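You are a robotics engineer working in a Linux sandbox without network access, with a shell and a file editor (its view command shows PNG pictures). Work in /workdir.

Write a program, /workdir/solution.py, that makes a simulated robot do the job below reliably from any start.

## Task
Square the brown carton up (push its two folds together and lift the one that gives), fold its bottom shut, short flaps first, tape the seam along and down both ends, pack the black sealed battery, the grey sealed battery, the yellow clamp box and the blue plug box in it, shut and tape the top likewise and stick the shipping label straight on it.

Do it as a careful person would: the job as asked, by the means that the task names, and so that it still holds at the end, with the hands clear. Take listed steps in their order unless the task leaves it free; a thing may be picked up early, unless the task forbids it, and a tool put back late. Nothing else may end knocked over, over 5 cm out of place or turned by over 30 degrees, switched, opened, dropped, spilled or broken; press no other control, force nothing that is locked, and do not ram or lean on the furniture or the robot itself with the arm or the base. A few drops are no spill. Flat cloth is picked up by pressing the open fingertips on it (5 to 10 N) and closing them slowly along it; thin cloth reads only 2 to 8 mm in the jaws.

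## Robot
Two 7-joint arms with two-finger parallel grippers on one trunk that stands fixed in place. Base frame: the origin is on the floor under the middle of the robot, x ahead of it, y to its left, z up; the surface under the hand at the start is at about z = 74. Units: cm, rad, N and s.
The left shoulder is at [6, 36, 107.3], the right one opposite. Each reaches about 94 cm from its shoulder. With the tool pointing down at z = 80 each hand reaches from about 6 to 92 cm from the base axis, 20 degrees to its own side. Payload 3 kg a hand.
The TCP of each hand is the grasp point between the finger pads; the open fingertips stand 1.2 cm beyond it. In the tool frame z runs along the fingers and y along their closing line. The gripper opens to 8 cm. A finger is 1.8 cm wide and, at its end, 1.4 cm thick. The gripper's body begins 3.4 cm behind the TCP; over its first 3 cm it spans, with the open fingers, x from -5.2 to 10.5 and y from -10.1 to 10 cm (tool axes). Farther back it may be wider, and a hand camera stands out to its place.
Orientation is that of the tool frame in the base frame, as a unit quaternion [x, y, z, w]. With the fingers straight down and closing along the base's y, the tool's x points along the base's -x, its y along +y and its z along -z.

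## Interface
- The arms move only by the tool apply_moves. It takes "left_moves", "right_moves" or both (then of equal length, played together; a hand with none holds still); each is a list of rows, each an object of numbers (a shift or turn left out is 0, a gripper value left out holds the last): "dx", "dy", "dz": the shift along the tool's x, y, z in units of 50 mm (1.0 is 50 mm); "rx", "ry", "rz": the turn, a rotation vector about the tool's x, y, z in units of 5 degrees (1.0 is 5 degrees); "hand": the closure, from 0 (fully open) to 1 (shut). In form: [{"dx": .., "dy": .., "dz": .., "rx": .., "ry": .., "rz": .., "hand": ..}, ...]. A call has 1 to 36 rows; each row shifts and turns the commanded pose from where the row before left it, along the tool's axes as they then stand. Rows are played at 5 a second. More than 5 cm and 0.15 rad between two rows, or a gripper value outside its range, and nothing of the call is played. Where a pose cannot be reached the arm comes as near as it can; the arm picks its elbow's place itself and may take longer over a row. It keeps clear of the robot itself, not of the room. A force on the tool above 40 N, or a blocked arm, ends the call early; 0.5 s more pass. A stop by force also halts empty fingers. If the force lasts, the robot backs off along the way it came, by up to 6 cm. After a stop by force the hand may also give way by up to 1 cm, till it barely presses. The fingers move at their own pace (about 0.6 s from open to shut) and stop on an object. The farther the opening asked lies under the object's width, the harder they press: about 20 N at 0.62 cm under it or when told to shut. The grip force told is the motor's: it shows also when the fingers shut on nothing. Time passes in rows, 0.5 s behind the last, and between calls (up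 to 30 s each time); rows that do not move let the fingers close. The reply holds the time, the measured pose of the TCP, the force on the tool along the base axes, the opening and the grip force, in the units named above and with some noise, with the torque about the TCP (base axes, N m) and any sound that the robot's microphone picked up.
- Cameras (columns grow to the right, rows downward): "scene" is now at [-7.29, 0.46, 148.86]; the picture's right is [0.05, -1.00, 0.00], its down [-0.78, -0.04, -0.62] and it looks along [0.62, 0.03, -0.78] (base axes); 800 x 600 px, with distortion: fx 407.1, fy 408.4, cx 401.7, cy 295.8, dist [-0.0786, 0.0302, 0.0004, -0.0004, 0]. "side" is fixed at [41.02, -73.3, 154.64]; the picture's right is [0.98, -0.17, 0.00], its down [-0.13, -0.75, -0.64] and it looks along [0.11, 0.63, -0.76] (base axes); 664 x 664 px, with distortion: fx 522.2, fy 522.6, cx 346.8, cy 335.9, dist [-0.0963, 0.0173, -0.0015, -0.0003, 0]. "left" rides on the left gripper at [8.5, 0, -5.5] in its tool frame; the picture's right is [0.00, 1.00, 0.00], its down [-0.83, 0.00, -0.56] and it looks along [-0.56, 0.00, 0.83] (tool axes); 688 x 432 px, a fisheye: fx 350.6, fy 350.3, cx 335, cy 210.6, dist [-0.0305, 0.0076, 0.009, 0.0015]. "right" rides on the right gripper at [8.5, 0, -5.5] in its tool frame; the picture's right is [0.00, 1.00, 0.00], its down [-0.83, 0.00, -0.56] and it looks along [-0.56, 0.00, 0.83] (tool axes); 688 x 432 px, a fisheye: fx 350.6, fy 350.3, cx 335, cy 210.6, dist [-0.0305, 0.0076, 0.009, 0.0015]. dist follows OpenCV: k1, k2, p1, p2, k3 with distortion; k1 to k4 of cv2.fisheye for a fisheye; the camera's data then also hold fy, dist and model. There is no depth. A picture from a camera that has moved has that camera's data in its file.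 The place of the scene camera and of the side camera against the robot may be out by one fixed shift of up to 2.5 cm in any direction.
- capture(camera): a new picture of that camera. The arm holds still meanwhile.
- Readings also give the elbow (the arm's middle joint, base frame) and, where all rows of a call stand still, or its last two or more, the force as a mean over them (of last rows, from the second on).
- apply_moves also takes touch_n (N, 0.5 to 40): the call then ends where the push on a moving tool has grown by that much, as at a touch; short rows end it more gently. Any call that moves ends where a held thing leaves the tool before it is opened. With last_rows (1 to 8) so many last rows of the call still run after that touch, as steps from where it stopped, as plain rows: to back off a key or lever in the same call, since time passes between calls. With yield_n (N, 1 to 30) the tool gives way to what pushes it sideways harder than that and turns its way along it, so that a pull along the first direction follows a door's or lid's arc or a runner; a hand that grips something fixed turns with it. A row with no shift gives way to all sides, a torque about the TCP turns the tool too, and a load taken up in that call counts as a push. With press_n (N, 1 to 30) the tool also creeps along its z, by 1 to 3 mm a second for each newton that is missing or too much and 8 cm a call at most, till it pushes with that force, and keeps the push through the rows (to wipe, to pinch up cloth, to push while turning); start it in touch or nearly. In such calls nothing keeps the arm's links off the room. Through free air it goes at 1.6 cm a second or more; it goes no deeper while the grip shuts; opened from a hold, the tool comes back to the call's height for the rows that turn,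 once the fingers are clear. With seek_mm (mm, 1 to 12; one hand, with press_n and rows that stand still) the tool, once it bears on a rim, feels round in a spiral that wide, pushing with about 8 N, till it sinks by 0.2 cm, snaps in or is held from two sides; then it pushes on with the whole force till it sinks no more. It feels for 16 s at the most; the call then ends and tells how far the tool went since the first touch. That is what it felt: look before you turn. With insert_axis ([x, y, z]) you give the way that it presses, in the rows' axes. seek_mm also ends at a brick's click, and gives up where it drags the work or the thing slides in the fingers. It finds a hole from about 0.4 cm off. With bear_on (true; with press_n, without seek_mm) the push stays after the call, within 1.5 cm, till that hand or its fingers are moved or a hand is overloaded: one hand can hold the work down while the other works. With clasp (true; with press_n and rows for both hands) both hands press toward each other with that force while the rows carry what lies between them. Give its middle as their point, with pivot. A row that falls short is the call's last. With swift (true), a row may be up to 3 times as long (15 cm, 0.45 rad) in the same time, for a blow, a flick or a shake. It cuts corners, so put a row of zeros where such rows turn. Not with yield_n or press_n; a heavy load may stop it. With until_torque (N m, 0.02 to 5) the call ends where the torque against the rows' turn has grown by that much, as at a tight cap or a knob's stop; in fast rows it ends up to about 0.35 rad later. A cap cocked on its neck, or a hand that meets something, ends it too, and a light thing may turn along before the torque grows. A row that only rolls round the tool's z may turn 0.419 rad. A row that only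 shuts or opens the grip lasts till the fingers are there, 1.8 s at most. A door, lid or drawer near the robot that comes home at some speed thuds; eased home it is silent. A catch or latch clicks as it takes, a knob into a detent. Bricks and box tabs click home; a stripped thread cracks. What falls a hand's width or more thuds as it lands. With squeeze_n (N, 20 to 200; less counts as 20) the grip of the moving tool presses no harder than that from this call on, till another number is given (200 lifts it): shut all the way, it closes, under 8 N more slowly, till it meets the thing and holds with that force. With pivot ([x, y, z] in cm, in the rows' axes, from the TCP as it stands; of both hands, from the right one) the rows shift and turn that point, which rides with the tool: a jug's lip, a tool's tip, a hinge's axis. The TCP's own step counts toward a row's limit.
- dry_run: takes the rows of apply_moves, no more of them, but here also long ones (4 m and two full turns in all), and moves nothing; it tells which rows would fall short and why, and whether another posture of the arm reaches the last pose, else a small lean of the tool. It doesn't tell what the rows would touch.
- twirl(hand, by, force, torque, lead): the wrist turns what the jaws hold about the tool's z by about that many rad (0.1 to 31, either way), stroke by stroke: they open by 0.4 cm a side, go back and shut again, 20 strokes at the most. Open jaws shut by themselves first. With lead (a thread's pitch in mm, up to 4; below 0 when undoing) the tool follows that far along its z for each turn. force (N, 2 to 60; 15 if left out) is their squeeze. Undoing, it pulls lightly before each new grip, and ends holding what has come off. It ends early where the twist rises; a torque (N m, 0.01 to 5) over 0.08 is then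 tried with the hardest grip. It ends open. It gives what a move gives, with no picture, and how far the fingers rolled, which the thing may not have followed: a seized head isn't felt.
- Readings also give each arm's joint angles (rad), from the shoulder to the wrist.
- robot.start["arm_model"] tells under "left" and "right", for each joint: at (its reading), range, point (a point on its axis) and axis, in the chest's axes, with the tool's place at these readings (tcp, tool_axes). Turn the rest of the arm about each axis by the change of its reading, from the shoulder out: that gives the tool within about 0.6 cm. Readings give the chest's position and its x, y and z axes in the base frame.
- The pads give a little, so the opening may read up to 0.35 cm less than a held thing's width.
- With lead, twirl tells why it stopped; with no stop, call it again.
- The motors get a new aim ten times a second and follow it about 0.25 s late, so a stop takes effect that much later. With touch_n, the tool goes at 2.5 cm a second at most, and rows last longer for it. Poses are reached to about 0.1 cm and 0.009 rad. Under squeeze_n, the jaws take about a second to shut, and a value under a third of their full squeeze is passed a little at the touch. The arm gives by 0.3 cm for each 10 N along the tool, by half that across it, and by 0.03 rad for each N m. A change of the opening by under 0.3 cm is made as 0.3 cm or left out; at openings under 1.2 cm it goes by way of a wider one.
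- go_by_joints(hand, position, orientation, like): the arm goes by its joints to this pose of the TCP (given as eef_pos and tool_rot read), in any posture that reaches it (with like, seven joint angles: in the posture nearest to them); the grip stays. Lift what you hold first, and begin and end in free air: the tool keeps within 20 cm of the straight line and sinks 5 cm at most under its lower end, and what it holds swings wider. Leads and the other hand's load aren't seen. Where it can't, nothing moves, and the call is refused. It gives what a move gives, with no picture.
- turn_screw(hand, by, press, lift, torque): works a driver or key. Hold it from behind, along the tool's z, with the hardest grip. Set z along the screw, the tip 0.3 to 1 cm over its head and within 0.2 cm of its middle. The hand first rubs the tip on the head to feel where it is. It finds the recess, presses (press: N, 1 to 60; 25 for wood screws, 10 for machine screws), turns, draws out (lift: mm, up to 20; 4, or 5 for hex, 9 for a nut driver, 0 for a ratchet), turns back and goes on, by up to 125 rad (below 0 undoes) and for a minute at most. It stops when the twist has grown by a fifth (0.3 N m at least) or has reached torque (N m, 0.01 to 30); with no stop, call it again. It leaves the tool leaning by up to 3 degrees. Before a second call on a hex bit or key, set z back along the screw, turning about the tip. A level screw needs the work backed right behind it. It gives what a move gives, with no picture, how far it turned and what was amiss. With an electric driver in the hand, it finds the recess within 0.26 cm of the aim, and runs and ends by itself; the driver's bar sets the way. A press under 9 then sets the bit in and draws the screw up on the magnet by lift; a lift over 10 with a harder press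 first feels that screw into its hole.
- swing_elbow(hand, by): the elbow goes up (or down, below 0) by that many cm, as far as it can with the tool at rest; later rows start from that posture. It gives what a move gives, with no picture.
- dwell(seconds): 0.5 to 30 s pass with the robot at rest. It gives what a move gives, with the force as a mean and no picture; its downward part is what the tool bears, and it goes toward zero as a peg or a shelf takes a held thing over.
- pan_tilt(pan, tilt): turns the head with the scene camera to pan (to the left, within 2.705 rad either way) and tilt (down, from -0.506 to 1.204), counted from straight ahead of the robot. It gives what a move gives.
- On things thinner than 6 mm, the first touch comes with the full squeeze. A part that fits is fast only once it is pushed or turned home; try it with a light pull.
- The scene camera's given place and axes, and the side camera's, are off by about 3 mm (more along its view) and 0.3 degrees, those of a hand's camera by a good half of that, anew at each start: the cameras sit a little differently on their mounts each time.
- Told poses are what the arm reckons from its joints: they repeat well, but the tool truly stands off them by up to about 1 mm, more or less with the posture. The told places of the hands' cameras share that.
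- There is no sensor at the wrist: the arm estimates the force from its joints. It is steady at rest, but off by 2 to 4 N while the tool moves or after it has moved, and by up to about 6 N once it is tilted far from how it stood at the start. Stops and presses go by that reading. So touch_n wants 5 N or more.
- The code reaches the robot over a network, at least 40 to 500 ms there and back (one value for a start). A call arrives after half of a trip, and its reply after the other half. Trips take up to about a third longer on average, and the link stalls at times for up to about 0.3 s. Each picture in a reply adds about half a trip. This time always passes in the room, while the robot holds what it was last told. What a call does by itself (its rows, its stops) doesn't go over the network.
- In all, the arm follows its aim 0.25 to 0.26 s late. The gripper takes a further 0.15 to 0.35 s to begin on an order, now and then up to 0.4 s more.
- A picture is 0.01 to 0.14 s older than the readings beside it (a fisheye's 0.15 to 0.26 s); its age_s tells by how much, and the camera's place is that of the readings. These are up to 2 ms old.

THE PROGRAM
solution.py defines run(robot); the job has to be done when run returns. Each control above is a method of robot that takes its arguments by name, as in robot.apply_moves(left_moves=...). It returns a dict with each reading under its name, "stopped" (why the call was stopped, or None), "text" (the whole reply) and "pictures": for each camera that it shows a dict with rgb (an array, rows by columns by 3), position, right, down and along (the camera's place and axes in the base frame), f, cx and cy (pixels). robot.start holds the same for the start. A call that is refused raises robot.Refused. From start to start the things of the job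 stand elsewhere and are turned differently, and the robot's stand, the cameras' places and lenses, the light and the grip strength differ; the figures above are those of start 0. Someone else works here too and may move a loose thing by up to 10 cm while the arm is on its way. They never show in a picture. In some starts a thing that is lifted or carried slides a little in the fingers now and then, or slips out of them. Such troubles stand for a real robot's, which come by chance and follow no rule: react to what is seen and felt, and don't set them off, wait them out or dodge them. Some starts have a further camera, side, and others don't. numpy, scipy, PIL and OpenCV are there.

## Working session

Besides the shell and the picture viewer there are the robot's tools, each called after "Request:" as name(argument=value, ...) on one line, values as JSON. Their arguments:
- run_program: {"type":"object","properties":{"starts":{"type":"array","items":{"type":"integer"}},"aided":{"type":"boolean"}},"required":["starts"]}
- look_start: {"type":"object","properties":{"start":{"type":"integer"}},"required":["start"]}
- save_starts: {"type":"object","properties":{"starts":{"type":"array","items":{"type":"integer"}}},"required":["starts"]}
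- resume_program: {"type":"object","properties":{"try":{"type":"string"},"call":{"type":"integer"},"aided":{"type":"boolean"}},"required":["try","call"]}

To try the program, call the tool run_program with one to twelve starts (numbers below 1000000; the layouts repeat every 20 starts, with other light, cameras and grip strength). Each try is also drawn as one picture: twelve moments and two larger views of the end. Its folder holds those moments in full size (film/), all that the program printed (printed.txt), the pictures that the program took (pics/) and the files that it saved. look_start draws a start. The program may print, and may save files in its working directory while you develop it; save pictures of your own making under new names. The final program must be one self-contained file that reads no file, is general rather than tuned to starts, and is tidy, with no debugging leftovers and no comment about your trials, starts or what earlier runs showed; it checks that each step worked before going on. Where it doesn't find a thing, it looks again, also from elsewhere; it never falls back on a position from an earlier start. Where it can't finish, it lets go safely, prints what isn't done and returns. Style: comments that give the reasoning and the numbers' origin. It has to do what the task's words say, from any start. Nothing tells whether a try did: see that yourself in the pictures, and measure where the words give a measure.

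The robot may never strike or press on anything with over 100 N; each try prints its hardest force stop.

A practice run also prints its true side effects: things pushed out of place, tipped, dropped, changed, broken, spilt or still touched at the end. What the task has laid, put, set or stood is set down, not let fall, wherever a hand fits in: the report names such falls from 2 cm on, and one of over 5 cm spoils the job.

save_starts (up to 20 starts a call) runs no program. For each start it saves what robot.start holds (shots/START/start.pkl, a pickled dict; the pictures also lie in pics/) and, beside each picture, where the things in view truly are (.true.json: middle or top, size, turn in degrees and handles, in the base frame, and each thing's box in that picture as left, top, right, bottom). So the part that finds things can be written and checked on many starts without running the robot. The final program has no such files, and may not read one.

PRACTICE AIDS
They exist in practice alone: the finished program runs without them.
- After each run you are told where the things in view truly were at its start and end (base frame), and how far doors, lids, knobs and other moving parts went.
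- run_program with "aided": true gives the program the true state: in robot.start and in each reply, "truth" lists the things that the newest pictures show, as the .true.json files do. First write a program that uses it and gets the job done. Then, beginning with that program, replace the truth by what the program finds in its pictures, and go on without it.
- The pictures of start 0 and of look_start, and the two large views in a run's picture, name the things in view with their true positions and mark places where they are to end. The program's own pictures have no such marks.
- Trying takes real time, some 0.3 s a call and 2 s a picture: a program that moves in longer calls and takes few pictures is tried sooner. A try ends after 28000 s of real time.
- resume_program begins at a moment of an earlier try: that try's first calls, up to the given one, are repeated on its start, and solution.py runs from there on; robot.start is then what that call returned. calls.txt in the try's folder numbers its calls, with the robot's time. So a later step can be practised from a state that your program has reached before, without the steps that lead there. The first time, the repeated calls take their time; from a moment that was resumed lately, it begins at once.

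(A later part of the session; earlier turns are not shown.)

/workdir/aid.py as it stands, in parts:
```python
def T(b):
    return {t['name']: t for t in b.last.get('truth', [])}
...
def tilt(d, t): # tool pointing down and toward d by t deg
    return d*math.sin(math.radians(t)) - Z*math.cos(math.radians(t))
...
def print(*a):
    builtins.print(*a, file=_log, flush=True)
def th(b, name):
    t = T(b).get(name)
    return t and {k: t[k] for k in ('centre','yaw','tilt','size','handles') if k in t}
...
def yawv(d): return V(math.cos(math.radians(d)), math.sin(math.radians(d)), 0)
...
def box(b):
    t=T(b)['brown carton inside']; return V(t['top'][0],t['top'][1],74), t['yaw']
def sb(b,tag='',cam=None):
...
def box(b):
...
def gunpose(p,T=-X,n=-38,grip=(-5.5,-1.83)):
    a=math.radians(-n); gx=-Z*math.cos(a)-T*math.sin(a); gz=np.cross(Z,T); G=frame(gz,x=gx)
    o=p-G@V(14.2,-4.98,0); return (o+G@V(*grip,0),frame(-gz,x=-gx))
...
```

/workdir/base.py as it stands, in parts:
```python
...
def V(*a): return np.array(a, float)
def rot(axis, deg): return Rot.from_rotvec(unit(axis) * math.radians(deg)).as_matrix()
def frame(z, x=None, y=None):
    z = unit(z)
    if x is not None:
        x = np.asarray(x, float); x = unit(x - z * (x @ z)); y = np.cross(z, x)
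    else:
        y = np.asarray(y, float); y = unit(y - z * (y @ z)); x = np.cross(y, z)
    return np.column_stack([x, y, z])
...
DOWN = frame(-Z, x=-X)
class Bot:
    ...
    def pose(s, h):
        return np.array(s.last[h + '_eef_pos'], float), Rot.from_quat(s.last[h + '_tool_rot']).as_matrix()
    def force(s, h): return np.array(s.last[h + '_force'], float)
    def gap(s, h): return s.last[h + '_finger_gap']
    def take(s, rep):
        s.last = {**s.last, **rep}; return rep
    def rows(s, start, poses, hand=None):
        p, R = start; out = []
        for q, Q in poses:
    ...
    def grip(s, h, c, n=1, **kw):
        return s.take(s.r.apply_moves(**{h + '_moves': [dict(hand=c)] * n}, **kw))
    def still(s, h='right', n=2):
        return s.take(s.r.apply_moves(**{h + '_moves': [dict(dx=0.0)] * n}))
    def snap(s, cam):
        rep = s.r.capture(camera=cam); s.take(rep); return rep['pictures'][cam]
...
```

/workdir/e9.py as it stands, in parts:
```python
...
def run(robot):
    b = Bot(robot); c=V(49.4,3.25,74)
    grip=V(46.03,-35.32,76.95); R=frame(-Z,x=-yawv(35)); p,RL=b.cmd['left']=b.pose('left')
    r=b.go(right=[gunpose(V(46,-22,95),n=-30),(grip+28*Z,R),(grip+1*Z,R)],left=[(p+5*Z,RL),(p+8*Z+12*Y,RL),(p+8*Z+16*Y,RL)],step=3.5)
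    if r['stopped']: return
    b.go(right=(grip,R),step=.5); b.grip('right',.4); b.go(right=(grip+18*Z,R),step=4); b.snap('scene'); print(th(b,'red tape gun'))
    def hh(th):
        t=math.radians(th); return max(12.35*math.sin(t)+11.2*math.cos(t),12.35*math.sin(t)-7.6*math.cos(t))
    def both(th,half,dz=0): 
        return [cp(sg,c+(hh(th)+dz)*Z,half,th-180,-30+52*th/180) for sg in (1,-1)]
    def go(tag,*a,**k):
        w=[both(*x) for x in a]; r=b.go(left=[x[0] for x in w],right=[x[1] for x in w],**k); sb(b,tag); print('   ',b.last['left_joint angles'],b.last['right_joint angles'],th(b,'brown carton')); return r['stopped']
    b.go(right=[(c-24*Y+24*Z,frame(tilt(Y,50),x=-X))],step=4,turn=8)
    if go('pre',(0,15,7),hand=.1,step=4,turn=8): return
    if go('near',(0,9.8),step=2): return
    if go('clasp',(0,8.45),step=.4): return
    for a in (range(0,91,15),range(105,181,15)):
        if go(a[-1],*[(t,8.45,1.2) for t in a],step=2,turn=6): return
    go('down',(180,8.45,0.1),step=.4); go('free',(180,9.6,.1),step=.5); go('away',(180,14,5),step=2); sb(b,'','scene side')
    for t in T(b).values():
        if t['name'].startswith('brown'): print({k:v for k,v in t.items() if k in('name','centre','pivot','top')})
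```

```bash
cd /workdir; python3 - <<'E'
s=open('e9.py').read()
s=s.replace("""r=b.go(right=[gunpose(V(46,-22,95),n=-30),(grip+28*Z,R),(grip+1*Z,R)],left=[(p+5*Z,RL),(p+8*Z+12*Y,RL),(p+8*Z+16*Y,RL)],step=3.5)""",
"""r=b.go(right=[gunpose(V(31,-4,98),n=-35),gunpose(V(40,-13,98),n=-25),gunpose(V(62,-20,92),n=-8),(grip+30*Z,R),(grip+1*Z,R)],left=[(p+5*Z,RL),(p+8*Z+12*Y,RL),(p+8*Z+16*Y,RL),(p+8*Z+16*Y,RL),(p+8*Z+16*Y,RL)],step=3.5)""")
open('e9.py','w').write(s)
E
cat base.py camlib.py aid.py e9.py > solution.py
```

```text
(no output)
```

Request:
resume_program(try="036_start5", call=140, aided=true)

```text
start 5: the program ran to its end; ended at 325 s after 17 calls; force stops 0; side effects: none; picture: runs/038_start5/film.png
truly, at the start (base frame, cm): brown carton middle [49.0, 13.3, 74.2], turned -86.0 degrees; black sealed battery middle [53.5, 33.4, 76.9], turned 175.0 degrees; brown carton inside top [44.5, 13.0, 82.8], turned -86.0 degrees; grey sealed battery middle [73.4, 32.6, 76.9], turned -49.0 degrees; yellow clamp box middle [46.4, 51.3, 76.0], turned 40.0 degrees; blue plug box middle [70.5, 16.9, 76.2], turned -33.0 degrees; shipping label middle [70.5, -25.0, 81.5], turned -90.0 degrees; brown carton back top flap middle [59.5, -3.0, 75.2], turned to 0.0 degrees (shut 90.0, open 0.0); brown carton back wall middle [50.1, -3.6, 75.2], turned to 178.0 degrees (shut 90.0, open 0.0); brown carton front top flap middle [58.3, 13.9, 74.2], turned to 0.0 degrees (shut 90.0, open 0.0); brown carton left top flap middle [57.7, 17.4, 74.9], turned to 0.0 degrees (shut 90.0, open 0.0); brown carton back bottom flap middle [40.7, -4.2, 75.2], turned to 0.0 degrees (shut 90.0, open 0.0); brown carton left wall middle [48.8, 16.8, 74.9], turned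 to 2.0 degrees (shut 90.0, open 0.0); label feeder middle [73.1, -25.0, 77.7], turned -90.0 degrees; carton leaflet middle [92.9, 0.0, 87.3], turned -90.0 degrees; brown carton front bottom flap middle [39.6, 12.7, 74.2], turned to 0.0 degrees (shut 90.0, open 0.0)
truly, at the end (base frame, cm): brown carton middle [49.1, 11.9, 79.2], turned 0.0 degrees; black sealed battery middle [76.0, 48.1, 76.9], turned 180.0 degrees; grey sealed battery middle [73.4, 32.6, 76.9], turned -49.0 degrees; yellow clamp box middle [46.4, 51.3, 76.0], turned 40.0 degrees; blue plug box middle [70.5, 16.9, 76.2], turned -33.0 degrees; shipping label middle [70.5, -25.0, 81.5], turned -90.0 degrees; brown carton front top flap middle [49.1, 12.0, 88.6], turned to -0.7 degrees (shut 90.0, open 0.0); brown carton back top flap middle [49.8, -5.3, 88.6], turned to 1.5 degrees (shut 90.0, open 0.0); brown carton back wall middle [49.8, -5.4, 79.2], turned to 92.3 degrees (shut 90.0, open 0.0); brown carton front bottom flap middle [49.1, 7.6, 74.2], turned to 90.2 degrees (shut 90.0, open 0.0); brown carton back bottom flap middle [49.8, -1.1, 74.2], turned to 90.0 degrees (shut 90.0, open 0.0); brown carton left top flap middle [37.3, 3.2, 88.2], turned to 0.1 degrees (shut 90.0, open 0.0); brown carton right top flap middle [61.6, 3.3, 88.2], turned to -0.0 degrees (shut 90.0, open 0.0); red tape gun middle [49.3, -30.9, 76.9], turned 35.0 degrees; brown carton left wall middle [37.3, 3.2, 79.2], turned to 87.7 degrees (shut 90.0, open 0.0); brown carton right wall middle [61.6, 3.2, 79.2], turned to 87.7 degrees (shut 90.0, open 0.0)
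truly, parts that move: brown carton back top flap turns from 90 (shut) to 0 (open) degrees: 0 at the start, 0 to 2.1 on the way, 1.5 at the end; brown carton back wall turns from 90 (shut) to 0 (open) degrees: 178 at the start, 92.2 to 178 on the way, 92.3 at the end; brown carton front top flap turns from 90 (shut) to 0 (open) degrees: 0 at the start, -0.9 to 0 on the way, -0.7 at the end; brown carton left top flap turns from 90 (shut) to 0 (open) degrees: 0 at the start, 0 to 0.1 on the way, 0.1 at the end; brown carton back bottom flap turns from 90 (shut) to 0 (open) degrees: 0 at the start, 0 to 90.1 on the way, 90 at the end; brown carton left wall turns from 90 (shut) to 0 (open) degrees: 2 at the start, 2 to 87.7 on the way, 87.7 at the end; brown carton front bottom flap turns from 90 (shut) to 0 (open) degrees: 0 at the start, 0 to 90.3 on the way, 90.2 at the end; brown carton right bottom flap turns from 90 (shut) to 0 (open) degrees: 90 at the start, 89.9 to 90 on the way, 89.9 at the end
```

```bash
cd /workdir; cat $(ls -d runs/* | tail -1)/log.txt
```

```text
{'centre': [49.3, -30.9, 76.9], 'yaw': 35.0, 'tilt': 0, 'size': [30.7, 12.5, 5.8], 'handles': [[42.7, -37.7, 76.9]]}
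pre B[49.6, 3.3, 92.1] y180 fb=90 kb=90 kt=2 rb=90 | [-0.4, 0.8, -0.9] [-0.7, -0.5, -0.5] 
    [-1.527, 1.471, 1.339, 2.553, -0.777, 0.604, -1.133] [1.796, -1.468, -1.819, 2.531, -0.895, 0.464, -0.963] {'centre': [49.7, 11.9, 87.6], 'yaw': 180.0, 'tilt': 90, 'size': [24.0, 10.1, 0.4]}
near B[49.6, 3.3, 92.1] y180 fb=90 kb=90 kt=2 rb=90 | [-0.3, 1.1, 1.0] [-0.1, -0.6, 0.5] 
    [-1.309, 1.478, 1.148, 2.487, -0.885, 0.4, -1.122] [2.03, -1.473, -2.002, 2.429, -0.998, 0.269, -0.939] {'centre': [49.7, 11.9, 87.6], 'yaw': 180.0, 'tilt': 90, 'size': [24.0, 10.1, 0.4]}
clasp B[49.8, 3.2, 92.1] y180 fb=90 kb=90 kt=2 rb=90 | [-1.7, 14.5, 0.3] [-1.0, -12.4, 0.3] 
    [-1.276, 1.466, 1.145, 2.482, -0.892, 0.367, -1.098] [2.065, -1.461, -2.005, 2.417, -1.004, 0.243, -0.913] {'centre': [49.8, 11.9, 87.6], 'yaw': 180.0, 'tilt': 90, 'size': [24.0, 10.1, 0.4]}
90 fb=90 kb=90 kt=2 rb=90 | [0.4, 12.7, 3.8] [0.8, -13.7, -4.5] 
    [-1.285, 1.522, 1.161, 2.41, 0.264, 0.572, -0.616] [2.042, -1.504, -1.934, 2.388, 0.464, 0.422, -0.731] {'centre': [52.6, 11.8, 86.6], 'yaw': 70.0, 'tilt': 89, 'size': [24.0, 10.1, 0.4]}
180 TILT87 fb=90 kb=90 kt=2 rb=90 | [-1.0, 12.5, 1.8] [-0.7, -11.5, 0.3] 
    [-1.016, 1.018, 1.133, 2.443, 0.855, 0.396, 0.639] [2.288, -1.068, -1.972, 2.375, 1.047, 0.291, 0.541] {'centre': [49.1, 11.8, 79.2], 'yaw': 0.0, 'tilt': 87, 'size': [24.0, 10.1, 0.4]}
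down fb=90 kb=90 kt=2 rb=90 | [-0.8, 10.0, 5.7] [1.7, -12.1, 4.8] 
    [-0.998, 1.045, 1.108, 2.429, 0.852, 0.386, 0.614] [2.3, -1.089, -1.991, 2.363, 1.038, 0.288, 0.525] {'centre': [49.2, 11.9, 79.2], 'yaw': 0.0, 'tilt': 90, 'size': [24.0, 10.1, 0.4]}
free fb=90 kb=90 kt=2 rb=90 | [0.1, -0.5, -0.5] [-0.3, -0.2, -0.3] 
    [-1.009, 1.028, 1.1, 2.433, 0.841, 0.408, 0.621] [2.29, -1.075, -2.004, 2.372, 1.025, 0.309, 0.534] {'centre': [49.1, 11.9, 79.2], 'yaw': 0.0, 'tilt': 90, 'size': [24.0, 10.1, 0.4]}
away fb=90 kb=90 kt=2 rb=90 | [-0.5, 0.3, 0.3] [-0.5, 0.4, 0.0] 
    [-1.176, 0.85, 1.185, 2.498, 0.822, 0.565, 0.703] [2.117, -0.89, -1.918, 2.466, 0.986, 0.447, 0.648] {'centre': [49.1, 11.9, 79.2], 'yaw': 0.0, 'tilt': 90, 'size': [24.0, 10.1, 0.4]}
 fb=90 kb=90 kt=2 rb=90 w=87 | [-0.5, 0.3, 0.3] [-0.5, 0.4, 0.0] 
{'name': 'brown carton', 'centre': [49.1, 11.9, 79.2]}
{'name': 'brown carton front top flap', 'centre': [49.1, 12.0, 88.6], 'pivot': [49.1, 11.9, 84.3]}
{'name': 'brown carton back top flap', 'centre': [49.8, -5.3, 88.6], 'pivot': [49.8, -5.4, 84.3]}
{'name': 'brown carton back wall', 'centre': [49.8, -5.4, 79.2], 'pivot': [61.8, -5.2, 79.2]}
{'name': 'brown carton front bottom flap', 'centre': [49.1, 7.6, 74.2], 'pivot': [49.1, 11.9, 74.2]}
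{'name': 'brown carton back bottom flap', 'centre': [49.8, -1.1, 74.2], 'pivot': [49.8, -5.4, 74.2]}
{'name': 'brown carton left top flap', 'centre': [37.3, 3.2, 88.2], 'pivot': [37.3, 3.2, 83.9]}
{'name': 'brown carton right top flap', 'centre': [61.6, 3.3, 88.2], 'pivot': [61.6, 3.3, 83.9]}
{'name': 'brown carton left wall', 'centre': [37.3, 3.2, 79.2], 'pivot': [37.8, -5.3, 79.2]}
{'name': 'brown carton right wall', 'centre': [61.6, 3.2, 79.2], 'pivot': [61.1, 11.7, 79.2]}
{'name': 'brown carton right bottom flap', 'centre': [57.3, 3.1, 74.6], 'pivot': [61.6, 3.3, 74.6]}
```

```bash
cd /workdir; tail -3 runs/038_start5/calls.txt; cat > e9.py <<'E'
def run(robot):
    b = Bot(robot); c=V(49.45,3.25,74); H=9.95; HL=10.3
    def pin(s,x,a=0,r=6.8):
        q=rot(X,-s*a); return (c+x*X+s*8.68*Y+HL*Z+q@V(0,0,r),q@DOWN)
    def go(tag,**k):
        r=b.go(**k); sb(b,tag); return r['stopped']
    if go('up',left=[(c+20*Y+24*Z,frame(tilt(-Y,40),x=-X)),pin(1,5,0,13)],right=[(c-20*Y+24*Z,frame(tilt(Y,40),x=-X)),pin(-1,-5,0,13)],hand=.5,step=4,turn=8): return
    if go('down',left=pin(1,5),right=pin(-1,-5),step=2): return
    b.take(robot.apply_moves(left_moves=[dict(hand=1)],right_moves=[dict(hand=1)],squeeze_n=60))
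    if go('62',right=[pin(-1,-5,a) for a in (15,30,45,62)],step=1,turn=4): return
    b.take(robot.dwell(seconds=5))
    go('32',right=[pin(-1,-5,a) for a in (47,32)],step=1,turn=4)
    b.take(robot.apply_moves(left_moves=[dict(hand=.6)],right_moves=[dict(hand=.6)]))
    go('off',left=[pin(1,5,0,14),pin(1,5,0,16)],right=[pin(-1,-5,32,14),(c-30*Y+28*Z,DOWN)],step=4,turn=8)
    b.snap('scene'); sb(b,'splayed','side'); c,yaw=box(b); print(c,yaw)
    R0=frame(-Z,x=Y)
    def inb(x,h,roll=0,y=-2.65): return (c+V(x,y,h),rot(Y,-roll)@R0)
    for name,s,far in (('yellow clamp box',1,1),('blue plug box',-1,1),('black sealed battery',1,0),('grey sealed battery',-1,None)):
        b.snap('scene'); t=T(b)[name]; p=V(*t['centre']); L,W,h=t['size']; d=1.0 if h>5 else .6
        a=yawv(t['yaw']); a=a if a@V(-1,1,0)>0 else -a; R=frame(-Z,x=a); g=V(p[0],p[1],74+h-d)
        if go('over',left=[(V(p[0],p[1],100),R),(g+5*Z,R)],hand=0,step=4.5,turn=8): return
        b.go(left=(g,R),step=2); b.still('left'); f0=b.force('left'); b.grip('left',1,squeeze_n=60)
        b.go(left=(V(p[0],p[1],101),R),step=4); b.still('left'); print(name,'weight',b.force('left')-f0,b.gap('left'))
        z=.7+h-d
        if go('above',left=[inb(0,27,y=-3.5)],step=4,turn=8): return
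        if go('in',left=[inb(0,11,y=-3.5),inb(0,z+2),inb(s*.9,z+1)],step=2): return
        go('set',left=inb(s*.9,z-.1),step=.4)
        b.grip('left',1-(W+1.2)/8)
        if far is None: go('out',left=[inb(s*.9,z+3),inb(0,11,y=-3.3),inb(0,24,y=-3.3)],step=2); break
        b.go(left=inb(s*.9,.7+h+1.8),step=2); b.grip('left',1)
        x=.9-W/2-1.9; zp=3.9 if h<5 else 4.6
        if go('roll',left=[inb(s*x,.7+h+2.1,-s*24)],step=1,turn=5): return
        if go('low',left=[inb(s*x,zp+.3,-s*24)],step=1): return
        if go('push',left=[inb(s*1.0,zp,0)],step=.6,turn=4): return
        if far:
            b.take(robot.apply_moves(left_moves=[dict(hand=k) for k in np.linspace(.9,0,10)])); sb(b,'open'); b.grip('left',.5)
        go('out',left=[inb(0,zp+1),inb(0,11,y=-3.3),inb(0,27,y=-3.3)],step=3); b.snap('left'); print(th(b,name))
    b.snap('left'); sb(b)
    for n in T(b):
        if n.endswith(('box','battery')): print(th(b,n))
E
cat base.py camlib.py aid.py e9.py > solution.py
```

```text
155 324.2 s apply_moves
156 324.4 s capture
157 324.6 s capture
```

Request:
resume_program(try="038_start5", call=157, aided=true)

```text
start 5: the program ran to its end; ended at 408 s after 45 calls; force stops 1, the hardest at 42 N; side effects: pk carton front top is still touched; picture: runs/039_start5/film.png
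truly, at the start (base frame, cm): brown carton middle [49.0, 13.3, 74.2], turned -86.0 degrees; black sealed battery middle [53.5, 33.4, 76.9], turned 175.0 degrees; brown carton inside top [44.5, 13.0, 82.8], turned -86.0 degrees; grey sealed battery middle [73.4, 32.6, 76.9], turned -49.0 degrees; yellow clamp box middle [46.4, 51.3, 76.0], turned 40.0 degrees; blue plug box middle [70.5, 16.9, 76.2], turned -33.0 degrees; shipping label middle [70.5, -25.0, 81.5], turned -90.0 degrees; brown carton back top flap middle [59.5, -3.0, 75.2], turned to 0.0 degrees (shut 90.0, open 0.0); brown carton back wall middle [50.1, -3.6, 75.2], turned to 178.0 degrees (shut 90.0, open 0.0); brown carton front top flap middle [58.3, 13.9, 74.2], turned to 0.0 degrees (shut 90.0, open 0.0); brown carton left top flap middle [57.7, 17.4, 74.9], turned to 0.0 degrees (shut 90.0, open 0.0); brown carton back bottom flap middle [40.7, -4.2, 75.2], turned to 0.0 degrees (shut 90.0, open 0.0); brown carton left wall middle [48.8, 16.8, 74.9], turned to 2.0 degrees (shut 90.0, open 0.0); label feeder middle [73.1, -25.0, 77.7], turned -90.0 degrees; carton leaflet middle [92.9, 0.0, 87.3], turned -90.0 degrees; brown carton front bottom flap middle [39.6, 12.7, 74.2], turned to 0.0 degrees (shut 90.0, open 0.0)
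truly, at the end (base frame, cm): brown carton middle [50.6, 11.6, 79.2], turned -2.0 degrees; black sealed battery middle [76.0, 48.1, 76.9], turned 180.0 degrees; brown carton inside top [50.3, 2.9, 74.8], turned -2.0 degrees; grey sealed battery middle [73.4, 32.6, 76.9], turned -49.0 degrees; yellow clamp box middle [51.4, 0.3, 76.4], turned -90.0 degrees; blue plug box middle [70.5, 16.9, 76.2], turned -33.0 degrees; shipping label middle [70.5, -25.0, 81.5], turned -90.0 degrees; brown carton back wall middle [50.7, -5.8, 79.3], turned to 92.2 degrees (shut 90.0, open 0.0); brown carton back bottom flap middle [50.8, -1.5, 74.2], turned to 90.0 degrees (shut 90.0, open 0.0); brown carton right bottom flap middle [58.5, 2.5, 74.6], turned to 89.7 degrees (shut 90.0, open 0.0); brown carton back top flap middle [50.6, -8.0, 88.0], turned to -31.8 degrees (shut 90.0, open 0.0); brown carton right wall middle [62.8, 2.5, 79.2], turned to 87.8 degrees (shut 90.0, open 0.0); brown carton front bottom flap middle [50.5, 7.3, 74.2], turned to 90.0 degrees (shut 90.0, open 0.0); brown carton right top flap middle [62.8, 2.6, 88.2], turned to -0.0 degrees (shut 90.0, open 0.0); brown carton left bottom flap middle [42.8, 3.3, 74.5], turned to 89.7 degrees (shut 90.0, open 0.0); brown carton front top flap middle [50.6, 11.5, 88.6], turned to 1.6 degrees (shut 90.0, open 0.0)
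truly, parts that move: brown carton back top flap turns from 90 (shut) to 0 (open) degrees: 0 at the start, -61.2 to 1.5 on the way, -31.8 at the end; brown carton back wall turns from 90 (shut) to 0 (open) degrees: 178 at the start, 92.2 to 178 on the way, 92.2 at the end; brown carton front top flap turns from 90 (shut) to 0 (open) degrees: 0 at the start, -0.9 to 1.6 on the way, 1.6 at the end; brown carton left top flap turns from 90 (shut) to 0 (open) degrees: 0 at the start, -4 to 0.1 on the way, -1.5 at the end; brown carton back bottom flap turns from 90 (shut) to 0 (open) degrees: 0 at the start, 0 to 90.1 on the way, 90 at the end; brown carton left wall turns from 90 (shut) to 0 (open) degrees: 2 at the start, 2 to 87.8 on the way, 87.7 at the end; brown carton front bottom flap turns from 90 (shut) to 0 (open) degrees: 0 at the start, 0 to 90.3 on the way, 90 at the end; brown carton right bottom flap turns from 90 (shut) to 0 (open) degrees: 90 at the start, 89.7 to 90 on the way, 89.7 at the end
```

```bash
cd /workdir; cat $(ls -d runs/* | tail -1)/log.txt
```

```text
up fb=90 kb=90 kt=2 rb=90 w=87 | [-1.1, -0.9, -0.3] [-2.2, -0.3, -0.2] 
down fb=90 kb=90 kt=2 rb=90 w=87 | [-0.9, -0.4, 0.5] [-1.6, 1.1, 0.5] 
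62 fb=90 kb=90 kt=-61 rb=90 w=87 | [-0.8, 1.5, 2.7] [-0.8, -0.9, 4.6] 
32 fb=90 kb=90 kt=-32 rb=90 w=87 | [-1.8, -0.3, 1.4] [-0.4, -0.8, 1.1] 
off fb=90 kb=90 kt=-32 rb=90 w=87 | [0.0, 0.5, -0.2] [-0.1, 0.4, -0.5] 
splayed fb=90 kt=-32 rb=90 w=87 | [0.0, 0.5, -0.2] [-0.1, 0.4, -0.5] 
[49.4   3.25 74.  ] 0.0
over kb=90 kt=-32 w=87 | [-0.3, 1.1, 1.5] [-1.2, 0.3, -1.1] 
yellow clamp box weight [ 0.4  0.8 -1. ] 4.97
above kb=90 kt=-32 rb=90 w=87 | [-1.3, 0.9, -1.7] [-1.6, -0.1, -0.5] 
in fb=90 kb=90 kt=-32 lb=90 rb=90 w=87 | [-1.5, 0.5, -2.2] [-0.8, 0.6, -0.6] 
set fb=90 kb=90 kt=-32 lb=90 rb=90 w=87 | [-0.2, -0.4, -1.3] [-0.7, 0.5, -0.8] 
roll fb=90 kb=90 kt=-32 lb=90 rb=90 w=87 | [-0.9, -0.3, 0.4] [-0.7, 0.4, 0.2] 
low fb=90 kb=90 kt=-32 lb=90 rb=90 w=87 | [-2.1, -0.1, 3.4] [-0.7, 0.2, 0.1] 
push B[51.9, 3.1, 74.8] y-1 fb=90 kb=90 kt=-32 lb=90 lt=-2 rb=90 w=87 | [-8.9, -0.9, 20.7] [0.2, 0.6, -0.1] 
open B[52.1, 3.1, 74.8] y-1 fb=90 kb=90 kt=-32 lb=90 lt=-4 rb=90 w=87 | [0.5, -1.4, 2.0] [-1.3, 0.9, -1.1] row 4 (left hand): F passed its limit at 42 N (the readings
out kb=90 kt=-32 lb=90 lt=-1 w=87 | [-0.2, -0.3, 1.0] [-0.4, 0.3, -0.8] 
{'centre': [51.8, 0.3, 76.3], 'yaw': -89.0, 'tilt': 0, 'size': [8.5, 5.0, 4.0]}
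over B[50.8, 3.0, 74.8] y-2 fb=90 kb=90 kt=-32 rb=90 | [0.4, 1.6, 0.4] [-1.3, 0.0, -1.2] 
blue plug box weight [0.9 0.3 0.6] 0.0
above B[50.8, 3.0, 74.8] y-2 kb=90 kt=-32 lt=-1 w=87 | [0.2, 0.1, 0.9] [-1.0, 0.6, -0.3] 
in B[50.4, 2.9, 74.8] y-2 fb=90 kb=90 kt=-32 lb=90 lt=-3 rb=90 w=87 | [0.8, -0.4, 0.5] [-1.2, 0.1, -0.5] 
set B[50.3, 2.9, 74.8] y-2 fb=90 kb=90 kt=-32 lb=90 lt=-3 rb=90 w=87 | [0.2, -0.1, 1.5] [-1.3, 0.1, -0.5] 
roll B[50.2, 2.9, 74.8] y-2 fb=90 kb=90 kt=-32 lb=90 rb=90 | [1.1, -0.5, -0.3] [-0.5, 0.2, -1.3] 
low B[50.3, 2.9, 74.8] y-2 fb=90 ft=2 kb=90 kt=-32 lb=90 rb=90 | [1.1, 0.7, -0.1] [-0.1, 0.4, 0.4] row 4 (left hand): the arm was blocked (forearm on something outside); the comm
```

```bash
cd /workdir; sed -n '158,175p' runs/039_start5/calls.txt; python3 - <<'E'
s=open('base.py').read()
s=s.replace("""        s.last = {**s.last, **rep}; return rep""","""        s.last = {**s.last, **rep}
        if rep.get('stopped'): s.cmd = {h: s.pose(h) for h in s.cmd}
        return rep""")
open('base.py','w').write(s)
E
cat > e9.py <<'E'
def run(robot):
    b = Bot(robot); c=V(49.4,3.25,74); H=9.95; HL=10.3
    def go(tag,**k):
        r=b.go(**k); sb(b,tag); return r['stopped']
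    R0=frame(-Z,x=Y)
    def inb(x,h,roll=0,y=-2.65): return (c+V(x,y,h),rot(Y,-roll)@R0)
    for name,s,roll,far in (('yellow clamp box',1,18,1.2),('blue plug box',-1,18,1.4),('black sealed battery',-1,17,0),('grey sealed battery',1,3,0)):
        b.snap('scene'); t=T(b)[name]; p=V(*t['centre']); L,W,h=t['size']; d=1.0 if h>5 else .6
        a=yawv(t['yaw']); a=a if a@V(-1,1,0)>0 else -a; R=frame(-Z,x=a); g=V(p[0],p[1],74+h-d)
        if go('over',left=[(V(p[0],p[1],100),R),(g+5*Z,R)],hand=0,step=4.5,turn=8): return
        b.go(left=(g,R),step=2); b.still('left'); f0=b.force('left'); b.grip('left',1,squeeze_n=60)
        b.go(left=(V(p[0],p[1],101),R),step=4); b.still('left'); print(name,'weight',b.force('left')-f0,b.gap('left'))
        f=math.radians(roll); z=.7+(h-d)*math.cos(f)+W/2*math.sin(f); x=11.4-10.3*math.cos(f)+3.4*math.sin(f)
        if go('above',left=[inb(0,27,y=-3.5)],step=4,turn=8): return
        if go('in',left=[inb(0,11,y=-3.5),inb(0,z+2),inb(s*x,z+1,s*roll)],step=2,turn=5): return
        go('set',left=inb(s*x,z-.05,s*roll),step=.4)
        b.take(robot.apply_moves(left_moves=[dict(hand=k) for k in np.linspace(1-W/8,max(0,1-(W+(3 if roll>5 else .9))/8),4)]))
        if go('up',left=[inb(s*x,.7+h+2.8,s*roll),inb(-s*.9,.7+h+1.8)],step=1,turn=5): return
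        if far:
            b.grip('left',1)
            if go('low',left=[inb(-s*.9,.7+h-.6)],step=1): return
            if go('push',left=[inb(s*far,.7+h-.6)],step=.6,turn=4): return
            b.take(robot.apply_moves(left_moves=[dict(hand=k) for k in np.linspace(.9,0,10)])); sb(b,'open'); b.grip('left',.5)
        go('out',left=[inb(0,.7+h+2),inb(0,11,y=-3.3),inb(0,27,y=-3.3)],step=3); b.snap('left'); print(th(b,name)); c,yaw=box(b); print(c,yaw)
    b.snap('left'); sb(b)
    for n in T(b):
        if n.endswith(('box','battery')): print(th(b,n))
E
cat base.py camlib.py aid.py e9.py > solution.py
```

```text
158 329.4 s apply_moves
159 330.9 s apply_moves
160 332.1 s apply_moves
161 336.1 s apply_moves
162 341.8 s dwell
163 344.9 s apply_moves
164 346.1 s apply_moves
165 348.7 s apply_moves
166 348.8 s capture
167 349.0 s capture
168 349.2 s capture
169 352.7 s apply_moves
170 353.9 s apply_moves
171 354.9 s apply_moves
172 356.9 s apply_moves
173 358.7 s apply_moves
174 359.8 s apply_moves
175 363.8 s apply_moves
```

Request:
resume_program(try="039_start5", call=167, aided=true)

```text
start 5: the program ran to its end; ended at 369 s after 9 calls; force stops 0; side effects: pk clamps is still touched; pk carton left top is still touched; picture: runs/040_start5/film.png
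truly, at the start (base frame, cm): brown carton middle [49.0, 13.3, 74.2], turned -86.0 degrees; black sealed battery middle [53.5, 33.4, 76.9], turned 175.0 degrees; brown carton inside top [44.5, 13.0, 82.8], turned -86.0 degrees; grey sealed battery middle [73.4, 32.6, 76.9], turned -49.0 degrees; yellow clamp box middle [46.4, 51.3, 76.0], turned 40.0 degrees; blue plug box middle [70.5, 16.9, 76.2], turned -33.0 degrees; shipping label middle [70.5, -25.0, 81.5], turned -90.0 degrees; brown carton back top flap middle [59.5, -3.0, 75.2], turned to 0.0 degrees (shut 90.0, open 0.0); brown carton back wall middle [50.1, -3.6, 75.2], turned to 178.0 degrees (shut 90.0, open 0.0); brown carton front top flap middle [58.3, 13.9, 74.2], turned to 0.0 degrees (shut 90.0, open 0.0); brown carton left top flap middle [57.7, 17.4, 74.9], turned to 0.0 degrees (shut 90.0, open 0.0); brown carton back bottom flap middle [40.7, -4.2, 75.2], turned to 0.0 degrees (shut 90.0, open 0.0); brown carton left wall middle [48.8, 16.8, 74.9], turned to 2.0 degrees (shut 90.0, open 0.0); label feeder middle [73.1, -25.0, 77.7], turned -90.0 degrees; carton leaflet middle [92.9, 0.0, 87.3], turned -90.0 degrees; brown carton front bottom flap middle [39.6, 12.7, 74.2], turned to 0.0 degrees (shut 90.0, open 0.0)
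truly, at the end (base frame, cm): brown carton middle [49.2, 12.0, 79.2], turned -1.0 degrees; black sealed battery middle [76.0, 48.1, 76.9], turned 180.0 degrees; grey sealed battery middle [73.4, 32.6, 76.9], turned -49.0 degrees; yellow clamp box middle [52.3, 0.4, 78.8], turned -90.0 degrees; blue plug box middle [70.5, 16.9, 76.2], turned -33.0 degrees; shipping label middle [70.5, -25.0, 81.5], turned -90.0 degrees; brown carton back wall middle [49.6, -5.3, 79.5], turned to 92.3 degrees (shut 90.0, open 0.0); brown carton back bottom flap middle [49.7, -1.1, 74.3], turned to 89.9 degrees (shut 90.0, open 0.0); brown carton right bottom flap middle [57.3, 3.0, 74.7], turned to 89.9 degrees (shut 90.0, open 0.0); brown carton front bottom flap middle [49.2, 7.6, 74.2], turned to 90.1 degrees (shut 90.0, open 0.0); brown carton right wall middle [61.6, 3.2, 79.4], turned to 87.7 degrees (shut 90.0, open 0.0); brown carton back top flap middle [49.6, -7.5, 88.2], turned to -31.8 degrees (shut 90.0, open 0.0); brown carton left bottom flap middle [41.6, 3.5, 74.6], turned to 89.9 degrees (shut 90.0, open 0.0); brown carton right top flap middle [61.6, 3.3, 88.3], turned to -0.0 degrees (shut 90.0, open 0.0); brown carton front top flap middle [49.2, 12.2, 88.6], turned to -0.5 degrees (shut 90.0, open 0.0); brown carton left wall middle [37.2, 3.5, 79.3], turned to 87.7 degrees (shut 90.0, open 0.0)
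truly, parts that move: brown carton back top flap turns from 90 (shut) to 0 (open) degrees: 0 at the start, -61.2 to 1.5 on the way, -31.8 at the end; brown carton back wall turns from 90 (shut) to 0 (open) degrees: 178 at the start, 92.3 to 178 on the way, 92.3 at the end; brown carton front top flap turns from 90 (shut) to 0 (open) degrees: 0 at the start, -0.7 to 0 on the way, -0.5 at the end; brown carton left top flap turns from 90 (shut) to 0 (open) degrees: 0 at the start, 0 to 0.1 on the way, 0.1 at the end; brown carton back bottom flap turns from 90 (shut) to 0 (open) degrees: 0 at the start, 0 to 90 on the way, 89.9 at the end; brown carton left wall turns from 90 (shut) to 0 (open) degrees: 2 at the start, 2 to 87.7 on the way, 87.7 at the end; brown carton front bottom flap turns from 90 (shut) to 0 (open) degrees: 0 at the start, 0 to 90.2 on the way, 90.1 at the end; brown carton right top flap turns from 90 (shut) to 0 (open) degrees: -0 at the start, -0 to -0 on the way, -0 at the end
```

```bash
cd /workdir; cat $(ls -d runs/* | tail -1)/log.txt | sed 's/fb=90 //;s/kb=90 //;s/lb=90 //;s/rb=90 //;s/w=87 //;s/kt=-32 //' | cut -c1-150
```

```text
over | [-0.1, 0.7, 1.6] [-0.7, 0.2, -1.0] 
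yellow clamp box weight [ 0.4  0.9 -2.3] 4.97
above | [-0.1, -0.2, -1.7] [-0.2, 1.3, -1.0] 
in | [0.0, 0.3, -1.0] [-1.1, 0.1, -1.5] row 15 (left hand): the arm was blocked (forearm on something outside); the com
```

```bash
cd /workdir; ls runs/040_start5/film runs/040_start5/pics | head -40; tail -3 runs/040_start5/log.txt; cat rv.py
```

```text
runs/040_start5/film:
00_324s.png
01_324s.png
02_342s.png
03_342s.png
04_342s.png
05_349s.png
06_349s.png
07_369s.png
08_369s.png
09_369s.png
10_369s.png
11_369s.png

runs/040_start5/pics:
222_side.json
222_side.png
223_scene.json
223_scene.png
yellow clamp box weight [ 0.4  0.9 -2.3] 4.97
above kb=90 kt=-32 rb=90 w=87 | [-0.1, -0.2, -1.7] [-0.2, 1.3, -1.0] 
in fb=90 kb=90 kt=-32 lb=90 rb=90 w=87 | [0.0, 0.3, -1.0] [-1.1, 0.1, -1.5] row 15 (left hand): the arm was blocked (forearm on something outside); the com
import sys,glob,cv2,numpy as np,os
# usage: rv.py out cols width rot pattern...   (latest run if run='L')
def latest(k=0): return sorted(glob.glob('runs/*'))[-1-k]
if __name__=='__main__':
    from mont import mont
    run=sys.argv[1]; run=latest() if run=='L' else glob.glob('runs/'+run+'*')[0]
    cols=int(sys.argv[2]); w=int(sys.argv[3]) or None
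    fs=[]
    for p in sys.argv[4:]: fs+=sorted(glob.glob(run+'/'+p))
    print(run,[os.path.basename(f) for f in fs])
    mont(fs,'v/a.png',cols,w)
```

View /workdir/runs/040_start5/film.png

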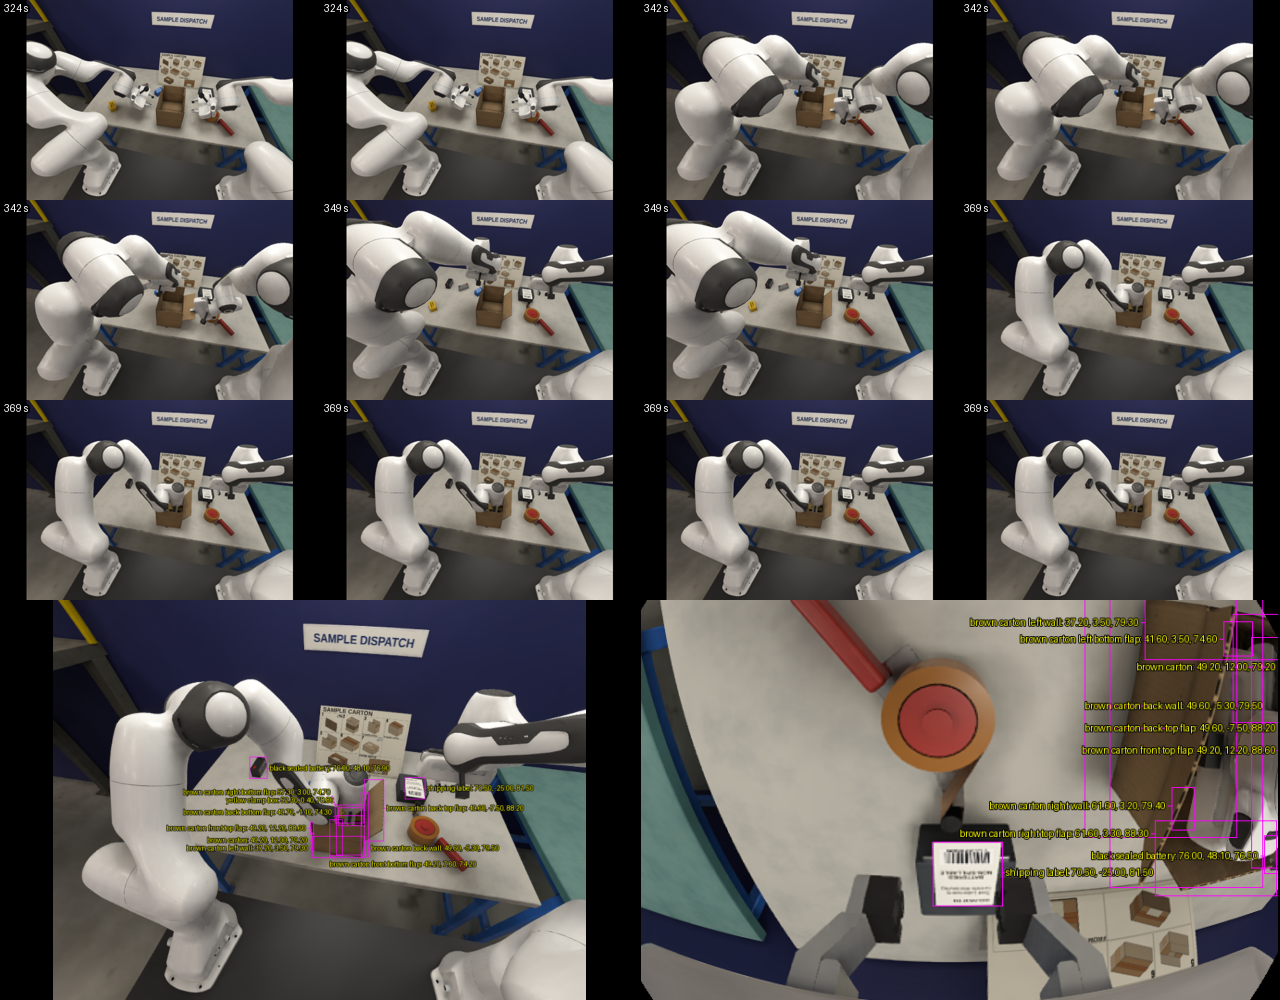

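```bash
cd /workdir; cat > e9.py <<'E'
def run(robot):
    b = Bot(robot); c=V(49.4,3.25,74); H=9.95; HL=10.3
    def go(tag,**k):
        r=b.go(**k); sb(b,tag); return r['stopped']
    R0=frame(-Z,x=Y)
    def inb(x,h,roll=0,y=-2.65): return (c+V(x,y,h),rot(Y,-roll)@R0)
    def reach(roll): f=math.radians(abs(roll)); return 11.6-10.3*math.cos(f)+3.4*math.sin(f)
    for name,s,roll,far in (('yellow clamp box',1,0,1),('blue plug box',-1,18,1),('black sealed battery',-1,18,0),('grey sealed battery',1,3,0)):
        b.snap('scene'); t=T(b)[name]; p=V(*t['centre']); L,W,h=t['size']; d=1.0 if h>5 else .6
        a=yawv(t['yaw']); a=a if a@V(-1,1,0)>0 else -a; R=frame(-Z,x=a); g=V(p[0],p[1],74+h-d)
        if go('over',left=[(V(p[0],p[1],100),R),(g+5*Z,R)],hand=0,step=4.5,turn=8): return
        b.go(left=(g,R),step=2); b.still('left'); f0=b.force('left'); b.grip('left',1,squeeze_n=60)
        b.go(left=(V(p[0],p[1],101),R),step=4); b.still('left'); print(name,'weight',b.force('left')-f0,b.gap('left'))
        f=math.radians(roll); z=.7+(h-d)*math.cos(f)+W/2*math.sin(f); x=reach(roll); top=.7+h
        if go('above',left=[inb(0,27,y=-3.5)],step=4,turn=8): return
        if go('in',left=[inb(0,11,y=-3.5),inb(0,z+2),inb(s*x,z+1,s*roll)],step=2,turn=5): return
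        go('set',left=inb(s*x,z-.05,s*roll),step=.4)
        b.take(robot.apply_moves(left_moves=[dict(hand=k) for k in np.linspace(1-W/8,max(0,1-(W+(3 if roll>5 else .9))/8),4)]))
        if go('up',left=[inb(s*x,top+2.8,s*roll),inb(-s*.9,top+2)],step=1,turn=5): return
        if far:
            b.grip('left',1)
            if s>0:
                if go('low',left=[inb(-reach(20),top+2.2,-20),inb(-reach(20),top+.5,-20)],step=1,turn=5): return
                if go('mid',left=[inb(-1.0,top+.1,0)],step=.5,turn=4): return
            elif go('low',left=[inb(.9,top-.6)],step=1): return
            if go('push',left=[inb(s*1.3,top-.6,0 if s>0 else -4)],step=.6,turn=4): return
            b.take(robot.apply_moves(left_moves=[dict(hand=k) for k in np.linspace(.9,0,10)])); sb(b,'open'); b.grip('left',.5)
        go('out',left=[inb(0,top+2),inb(0,11,y=-3.3),inb(0,27,y=-3.3)],step=3); b.snap('left'); print(th(b,name)); c,yaw=box(b); print(c,yaw)
    b.snap('left'); sb(b)
    for n in T(b):
        if n.endswith(('box','battery')): print(th(b,n))
E
cat base.py camlib.py aid.py e9.py > solution.py; cat > lg <<'E'
#!/bin/bash
cat $(ls -d /workdir/runs/* | tail -1)/log.txt | sed 's/fb=90 //;s/kb=90 //;s/lb=90 //;s/rb=90 //;s/w=87 //;s/kt=-32 //' | cut -c1-${1:-150}
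E
chmod +x lg
```

```text
(no output)
```

Request:
resume_program(try="039_start5", call=167, aided=true)

```text
start 5: the program ran to its end; ended at 468 s after 68 calls; force stops 0; side effects: none; picture: runs/041_start5/film.png
truly, at the start (base frame, cm): brown carton middle [49.0, 13.3, 74.2], turned -86.0 degrees; black sealed battery middle [53.5, 33.4, 76.9], turned 175.0 degrees; brown carton inside top [44.5, 13.0, 82.8], turned -86.0 degrees; grey sealed battery middle [73.4, 32.6, 76.9], turned -49.0 degrees; yellow clamp box middle [46.4, 51.3, 76.0], turned 40.0 degrees; blue plug box middle [70.5, 16.9, 76.2], turned -33.0 degrees; shipping label middle [70.5, -25.0, 81.5], turned -90.0 degrees; brown carton back top flap middle [59.5, -3.0, 75.2], turned to 0.0 degrees (shut 90.0, open 0.0); brown carton back wall middle [50.1, -3.6, 75.2], turned to 178.0 degrees (shut 90.0, open 0.0); brown carton front top flap middle [58.3, 13.9, 74.2], turned to 0.0 degrees (shut 90.0, open 0.0); brown carton left top flap middle [57.7, 17.4, 74.9], turned to 0.0 degrees (shut 90.0, open 0.0); brown carton back bottom flap middle [40.7, -4.2, 75.2], turned to 0.0 degrees (shut 90.0, open 0.0); brown carton left wall middle [48.8, 16.8, 74.9], turned to 2.0 degrees (shut 90.0, open 0.0); label feeder middle [73.1, -25.0, 77.7], turned -90.0 degrees; carton leaflet middle [92.9, 0.0, 87.3], turned -90.0 degrees; brown carton front bottom flap middle [39.6, 12.7, 74.2], turned to 0.0 degrees (shut 90.0, open 0.0)
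truly, at the end (base frame, cm): brown carton middle [50.8, 11.8, 79.2], turned 0.0 degrees; black sealed battery middle [46.9, 0.4, 77.6], turned 93.0 degrees; brown carton inside top [50.8, 3.2, 74.8], turned 0.0 degrees; grey sealed battery middle [53.0, 0.5, 77.2], turned -90.0 degrees; yellow clamp box middle [57.7, 0.3, 76.7], turned -91.0 degrees; blue plug box middle [41.7, 0.6, 77.0], turned -90.0 degrees; shipping label middle [70.5, -25.0, 81.5], turned -90.0 degrees; brown carton back top flap middle [51.5, -7.8, 88.0], turned to -31.8 degrees (shut 90.0, open 0.0); brown carton front top flap middle [50.8, 11.9, 88.6], turned to -0.1 degrees (shut 90.0, open 0.0); brown carton left top flap middle [38.8, 3.1, 88.2], turned to -1.4 degrees (shut 90.0, open 0.0); brown carton right top flap middle [63.3, 3.2, 88.2], turned to -0.0 degrees (shut 90.0, open 0.0); brown carton back wall middle [51.5, -5.5, 79.2], turned to 92.3 degrees (shut 90.0, open 0.0); brown carton left wall middle [38.9, 3.1, 79.2], turned to 87.7 degrees (shut 90.0, open 0.0); brown carton right wall middle [63.3, 3.2, 79.2], turned to 87.7 degrees (shut 90.0, open 0.0); red tape gun middle [49.3, -30.9, 76.9], turned 35.0 degrees; brown carton back bottom flap middle [51.5, -1.2, 74.2], turned to 90.0 degrees (shut 90.0, open 0.0)
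truly, parts that move: brown carton back top flap turns from 90 (shut) to 0 (open) degrees: 0 at the start, -31.8 to 0 on the way, -31.8 at the end; brown carton back wall turns from 90 (shut) to 0 (open) degrees: 178 at the start, 92.3 to 178 on the way, 92.3 at the end; brown carton front top flap turns from 90 (shut) to 0 (open) degrees: 0 at the start, -0.1 to 0 on the way, -0.1 at the end; brown carton left top flap turns from 90 (shut) to 0 (open) degrees: 0 at the start, -1.7 to 0.1 on the way, -1.4 at the end; brown carton back bottom flap turns from 90 (shut) to 0 (open) degrees: 0 at the start, 0 to 90 on the way, 90 at the end; brown carton left wall turns from 90 (shut) to 0 (open) degrees: 2 at the start, 2 to 87.7 on the way, 87.7 at the end; brown carton front bottom flap turns from 90 (shut) to 0 (open) degrees: 0 at the start, 0 to 90.1 on the way, 90 at the end; brown carton right top flap turns from 90 (shut) to 0 (open) degrees: -0 at the start, -0 to -0 on the way, -0 at the end
```

```bash
cd /workdir; ./lg
```

```text
over B[49.1, 3.3, 74.8] y0 | [0.0, 0.4, 1.5] [-0.7, 0.4, 0.0] 
yellow clamp box weight [-1.5 -0.4 -1.6] 4.98
above B[49.1, 3.3, 74.8] y0 | [-1.2, 1.0, -1.6] [-1.3, 0.1, -1.1] 
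in B[49.1, 3.3, 74.8] y0 | [-1.5, 0.5, -2.4] [-0.1, 1.1, 0.0] 
set B[49.1, 3.3, 74.8] y0 | [-1.1, -1.2, 2.3] [0.1, 1.0, -0.1] 
up B[49.1, 3.3, 74.8] y0 | [-0.6, -0.7, 0.6] [-0.2, 2.3, -0.4] 
low B[49.1, 3.3, 74.8] y0 | [-1.4, 0.1, 0.5] [-1.1, 0.7, -1.3] 
mid B[49.7, 3.3, 74.8] y0 lt=-2 | [-0.1, -0.1, 1.0] [-0.7, -0.4, -1.3] 
push B[51.4, 3.2, 74.8] y0 lt=-1 | [-2.3, 0.3, 1.9] [-0.6, -0.5, -1.4] 
open B[52.0, 3.2, 74.8] y0 lt=-2 | [1.0, -0.3, 0.9] [-0.3, -0.5, -1.3] 
out B[50.8, 3.2, 74.8] y0 lt=-2 | [0.7, -0.3, 1.0] [-0.1, 0.1, -1.6] 
{'centre': [57.7, 0.3, 76.7], 'yaw': -91.0, 'tilt': 0, 'size': [8.5, 5.0, 4.0]}
[50.8  3.2 74. ] 0.0
over B[50.8, 3.2, 74.8] y0 | [-1.4, -1.2, 0.6] [-0.4, -0.1, -0.3] 
blue plug box weight [-0.2 -0.8  0. ] 4.28
above B[50.8, 3.2, 74.8] y0 lt=-2 | [-0.2, 0.0, 0.0] [-0.7, -0.2, -0.9] 
in B[50.8, 3.2, 74.8] y0 lt=-2 | [-0.1, -0.6, 1.2] [-1.1, -0.3, -0.3] 
set B[50.8, 3.2, 74.8] y0 lt=-2 | [-1.2, 0.0, 0.6] [-1.2, -0.3, -0.2] 
up B[50.8, 3.2, 74.8] y0 | [-1.1, 0.2, 1.0] [-0.9, -0.2, -0.6] 
low B[50.8, 3.2, 74.8] y0 | [-1.4, -0.1, 0.2] [-0.9, -0.3, -0.6] 
push B[50.8, 3.2, 74.8] y0 lt=-2 | [0.7, 0.8, 0.5] [-1.4, 0.3, -1.3] 
open B[50.8, 3.2, 74.8] y0 lt=-1 | [-0.5, -0.3, 1.0] [-1.5, 0.4, -1.5] 
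out B[50.8, 3.2, 74.8] y0 lt=-1 | [-0.8, 0.3, 0.1] [0.0, 0.4, -2.0] 
{'centre': [41.7, 0.6, 77.0], 'yaw': -90.0, 'tilt': 0, 'size': [8.0, 4.5, 4.5]}
[50.8  3.2 74. ] 0.0
over B[50.8, 3.2, 74.8] y0 lt=-1 | [-0.3, 0.2, 0.3] [-1.5, -0.4, -1.5] 
black sealed battery weight [ 1.5  0.4 -5.5] 4.28
above B[50.8, 3.2, 74.8] y0 lt=-1 | [0.3, 0.7, -4.9] [-0.3, 0.4, -1.9] 
in B[50.8, 3.2, 74.8] y0 lt=-1 | [-0.1, -0.2, -4.5] [-0.1, -0.1, -1.1] 
set B[50.8, 3.2, 74.8] y0 lt=-1 | [-0.2, 0.6, -3.5] [0.0, 0.0, -1.2] 
up B[50.8, 3.2, 74.8] y0 | [-2.1, -0.4, -0.3] [-1.7, -0.4, -1.1] 
out B[50.8, 3.2, 74.8] y0 lt=-1 | [0.3, -0.7, -0.1] [0.1, -0.4, -1.2] 
{'centre': [46.9, 0.4, 77.6], 'yaw': 92.0, 'tilt': 0, 'size': [9.7, 4.3, 5.8]}
[50.8  3.2 74. ] 0.0
over B[50.8, 3.2, 74.8] y0 lt=-1 | [0.7, -1.3, -0.3] [-0.6, -0.5, -0.9] 
grey sealed battery weight [ 0.8  0.1 -3.9] 2.48
above B[50.8, 3.2, 74.8] y0 lt=-1 | [-0.4, 1.0, -3.4] [-0.4, -0.4, -1.1] 
in B[50.8, 3.2, 74.8] y0 | [2.0, 3.1, 8.3] [-1.3, -0.1, -0.3] 
set B[50.8, 3.2, 74.8] y0 | [3.5, 6.1, 29.5] [-1.3, -0.1, -0.3] 
up B[50.8, 3.2, 74.8] y0 lt=-1 | [-0.3, 1.3, 0.5] [-1.7, 0.0, -0.9] 
out B[50.8, 3.2, 74.8] y0 lt=-1 | [-0.1, -0.1, 0.5] [-0.9, 0.7, -1.5] 
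{'centre': [53.0, 0.5, 77.2], 'yaw': -90.0, 'tilt': 0, 'size': [9.7, 2.5, 5.8]}
[50.8  3.2 74. ] 0.0
 B[50.8, 3.2, 74.8] y0 lt=-1 | [-0.1, -0.1, 0.5] [-0.9, 0.7, -1.5] 
{'centre': [46.9, 0.4, 77.6], 'yaw': 93.0, 'tilt': 0, 'size': [9.7, 4.3, 5.8]}
{'centre': [53.0, 0.5, 77.2], 'yaw': -90.0, 'tilt': 0, 'size': [9.7, 2.5, 5.8]}
{'centre': [57.7, 0.3, 76.7], 'yaw': -91.0, 'tilt': 0, 'size': [8.5, 5.0, 4.0]}
{'centre': [41.7, 0.6, 77.0], 'yaw': -90.0, 'tilt': 0, 'size': [8.0, 4.5, 4.5]}
```

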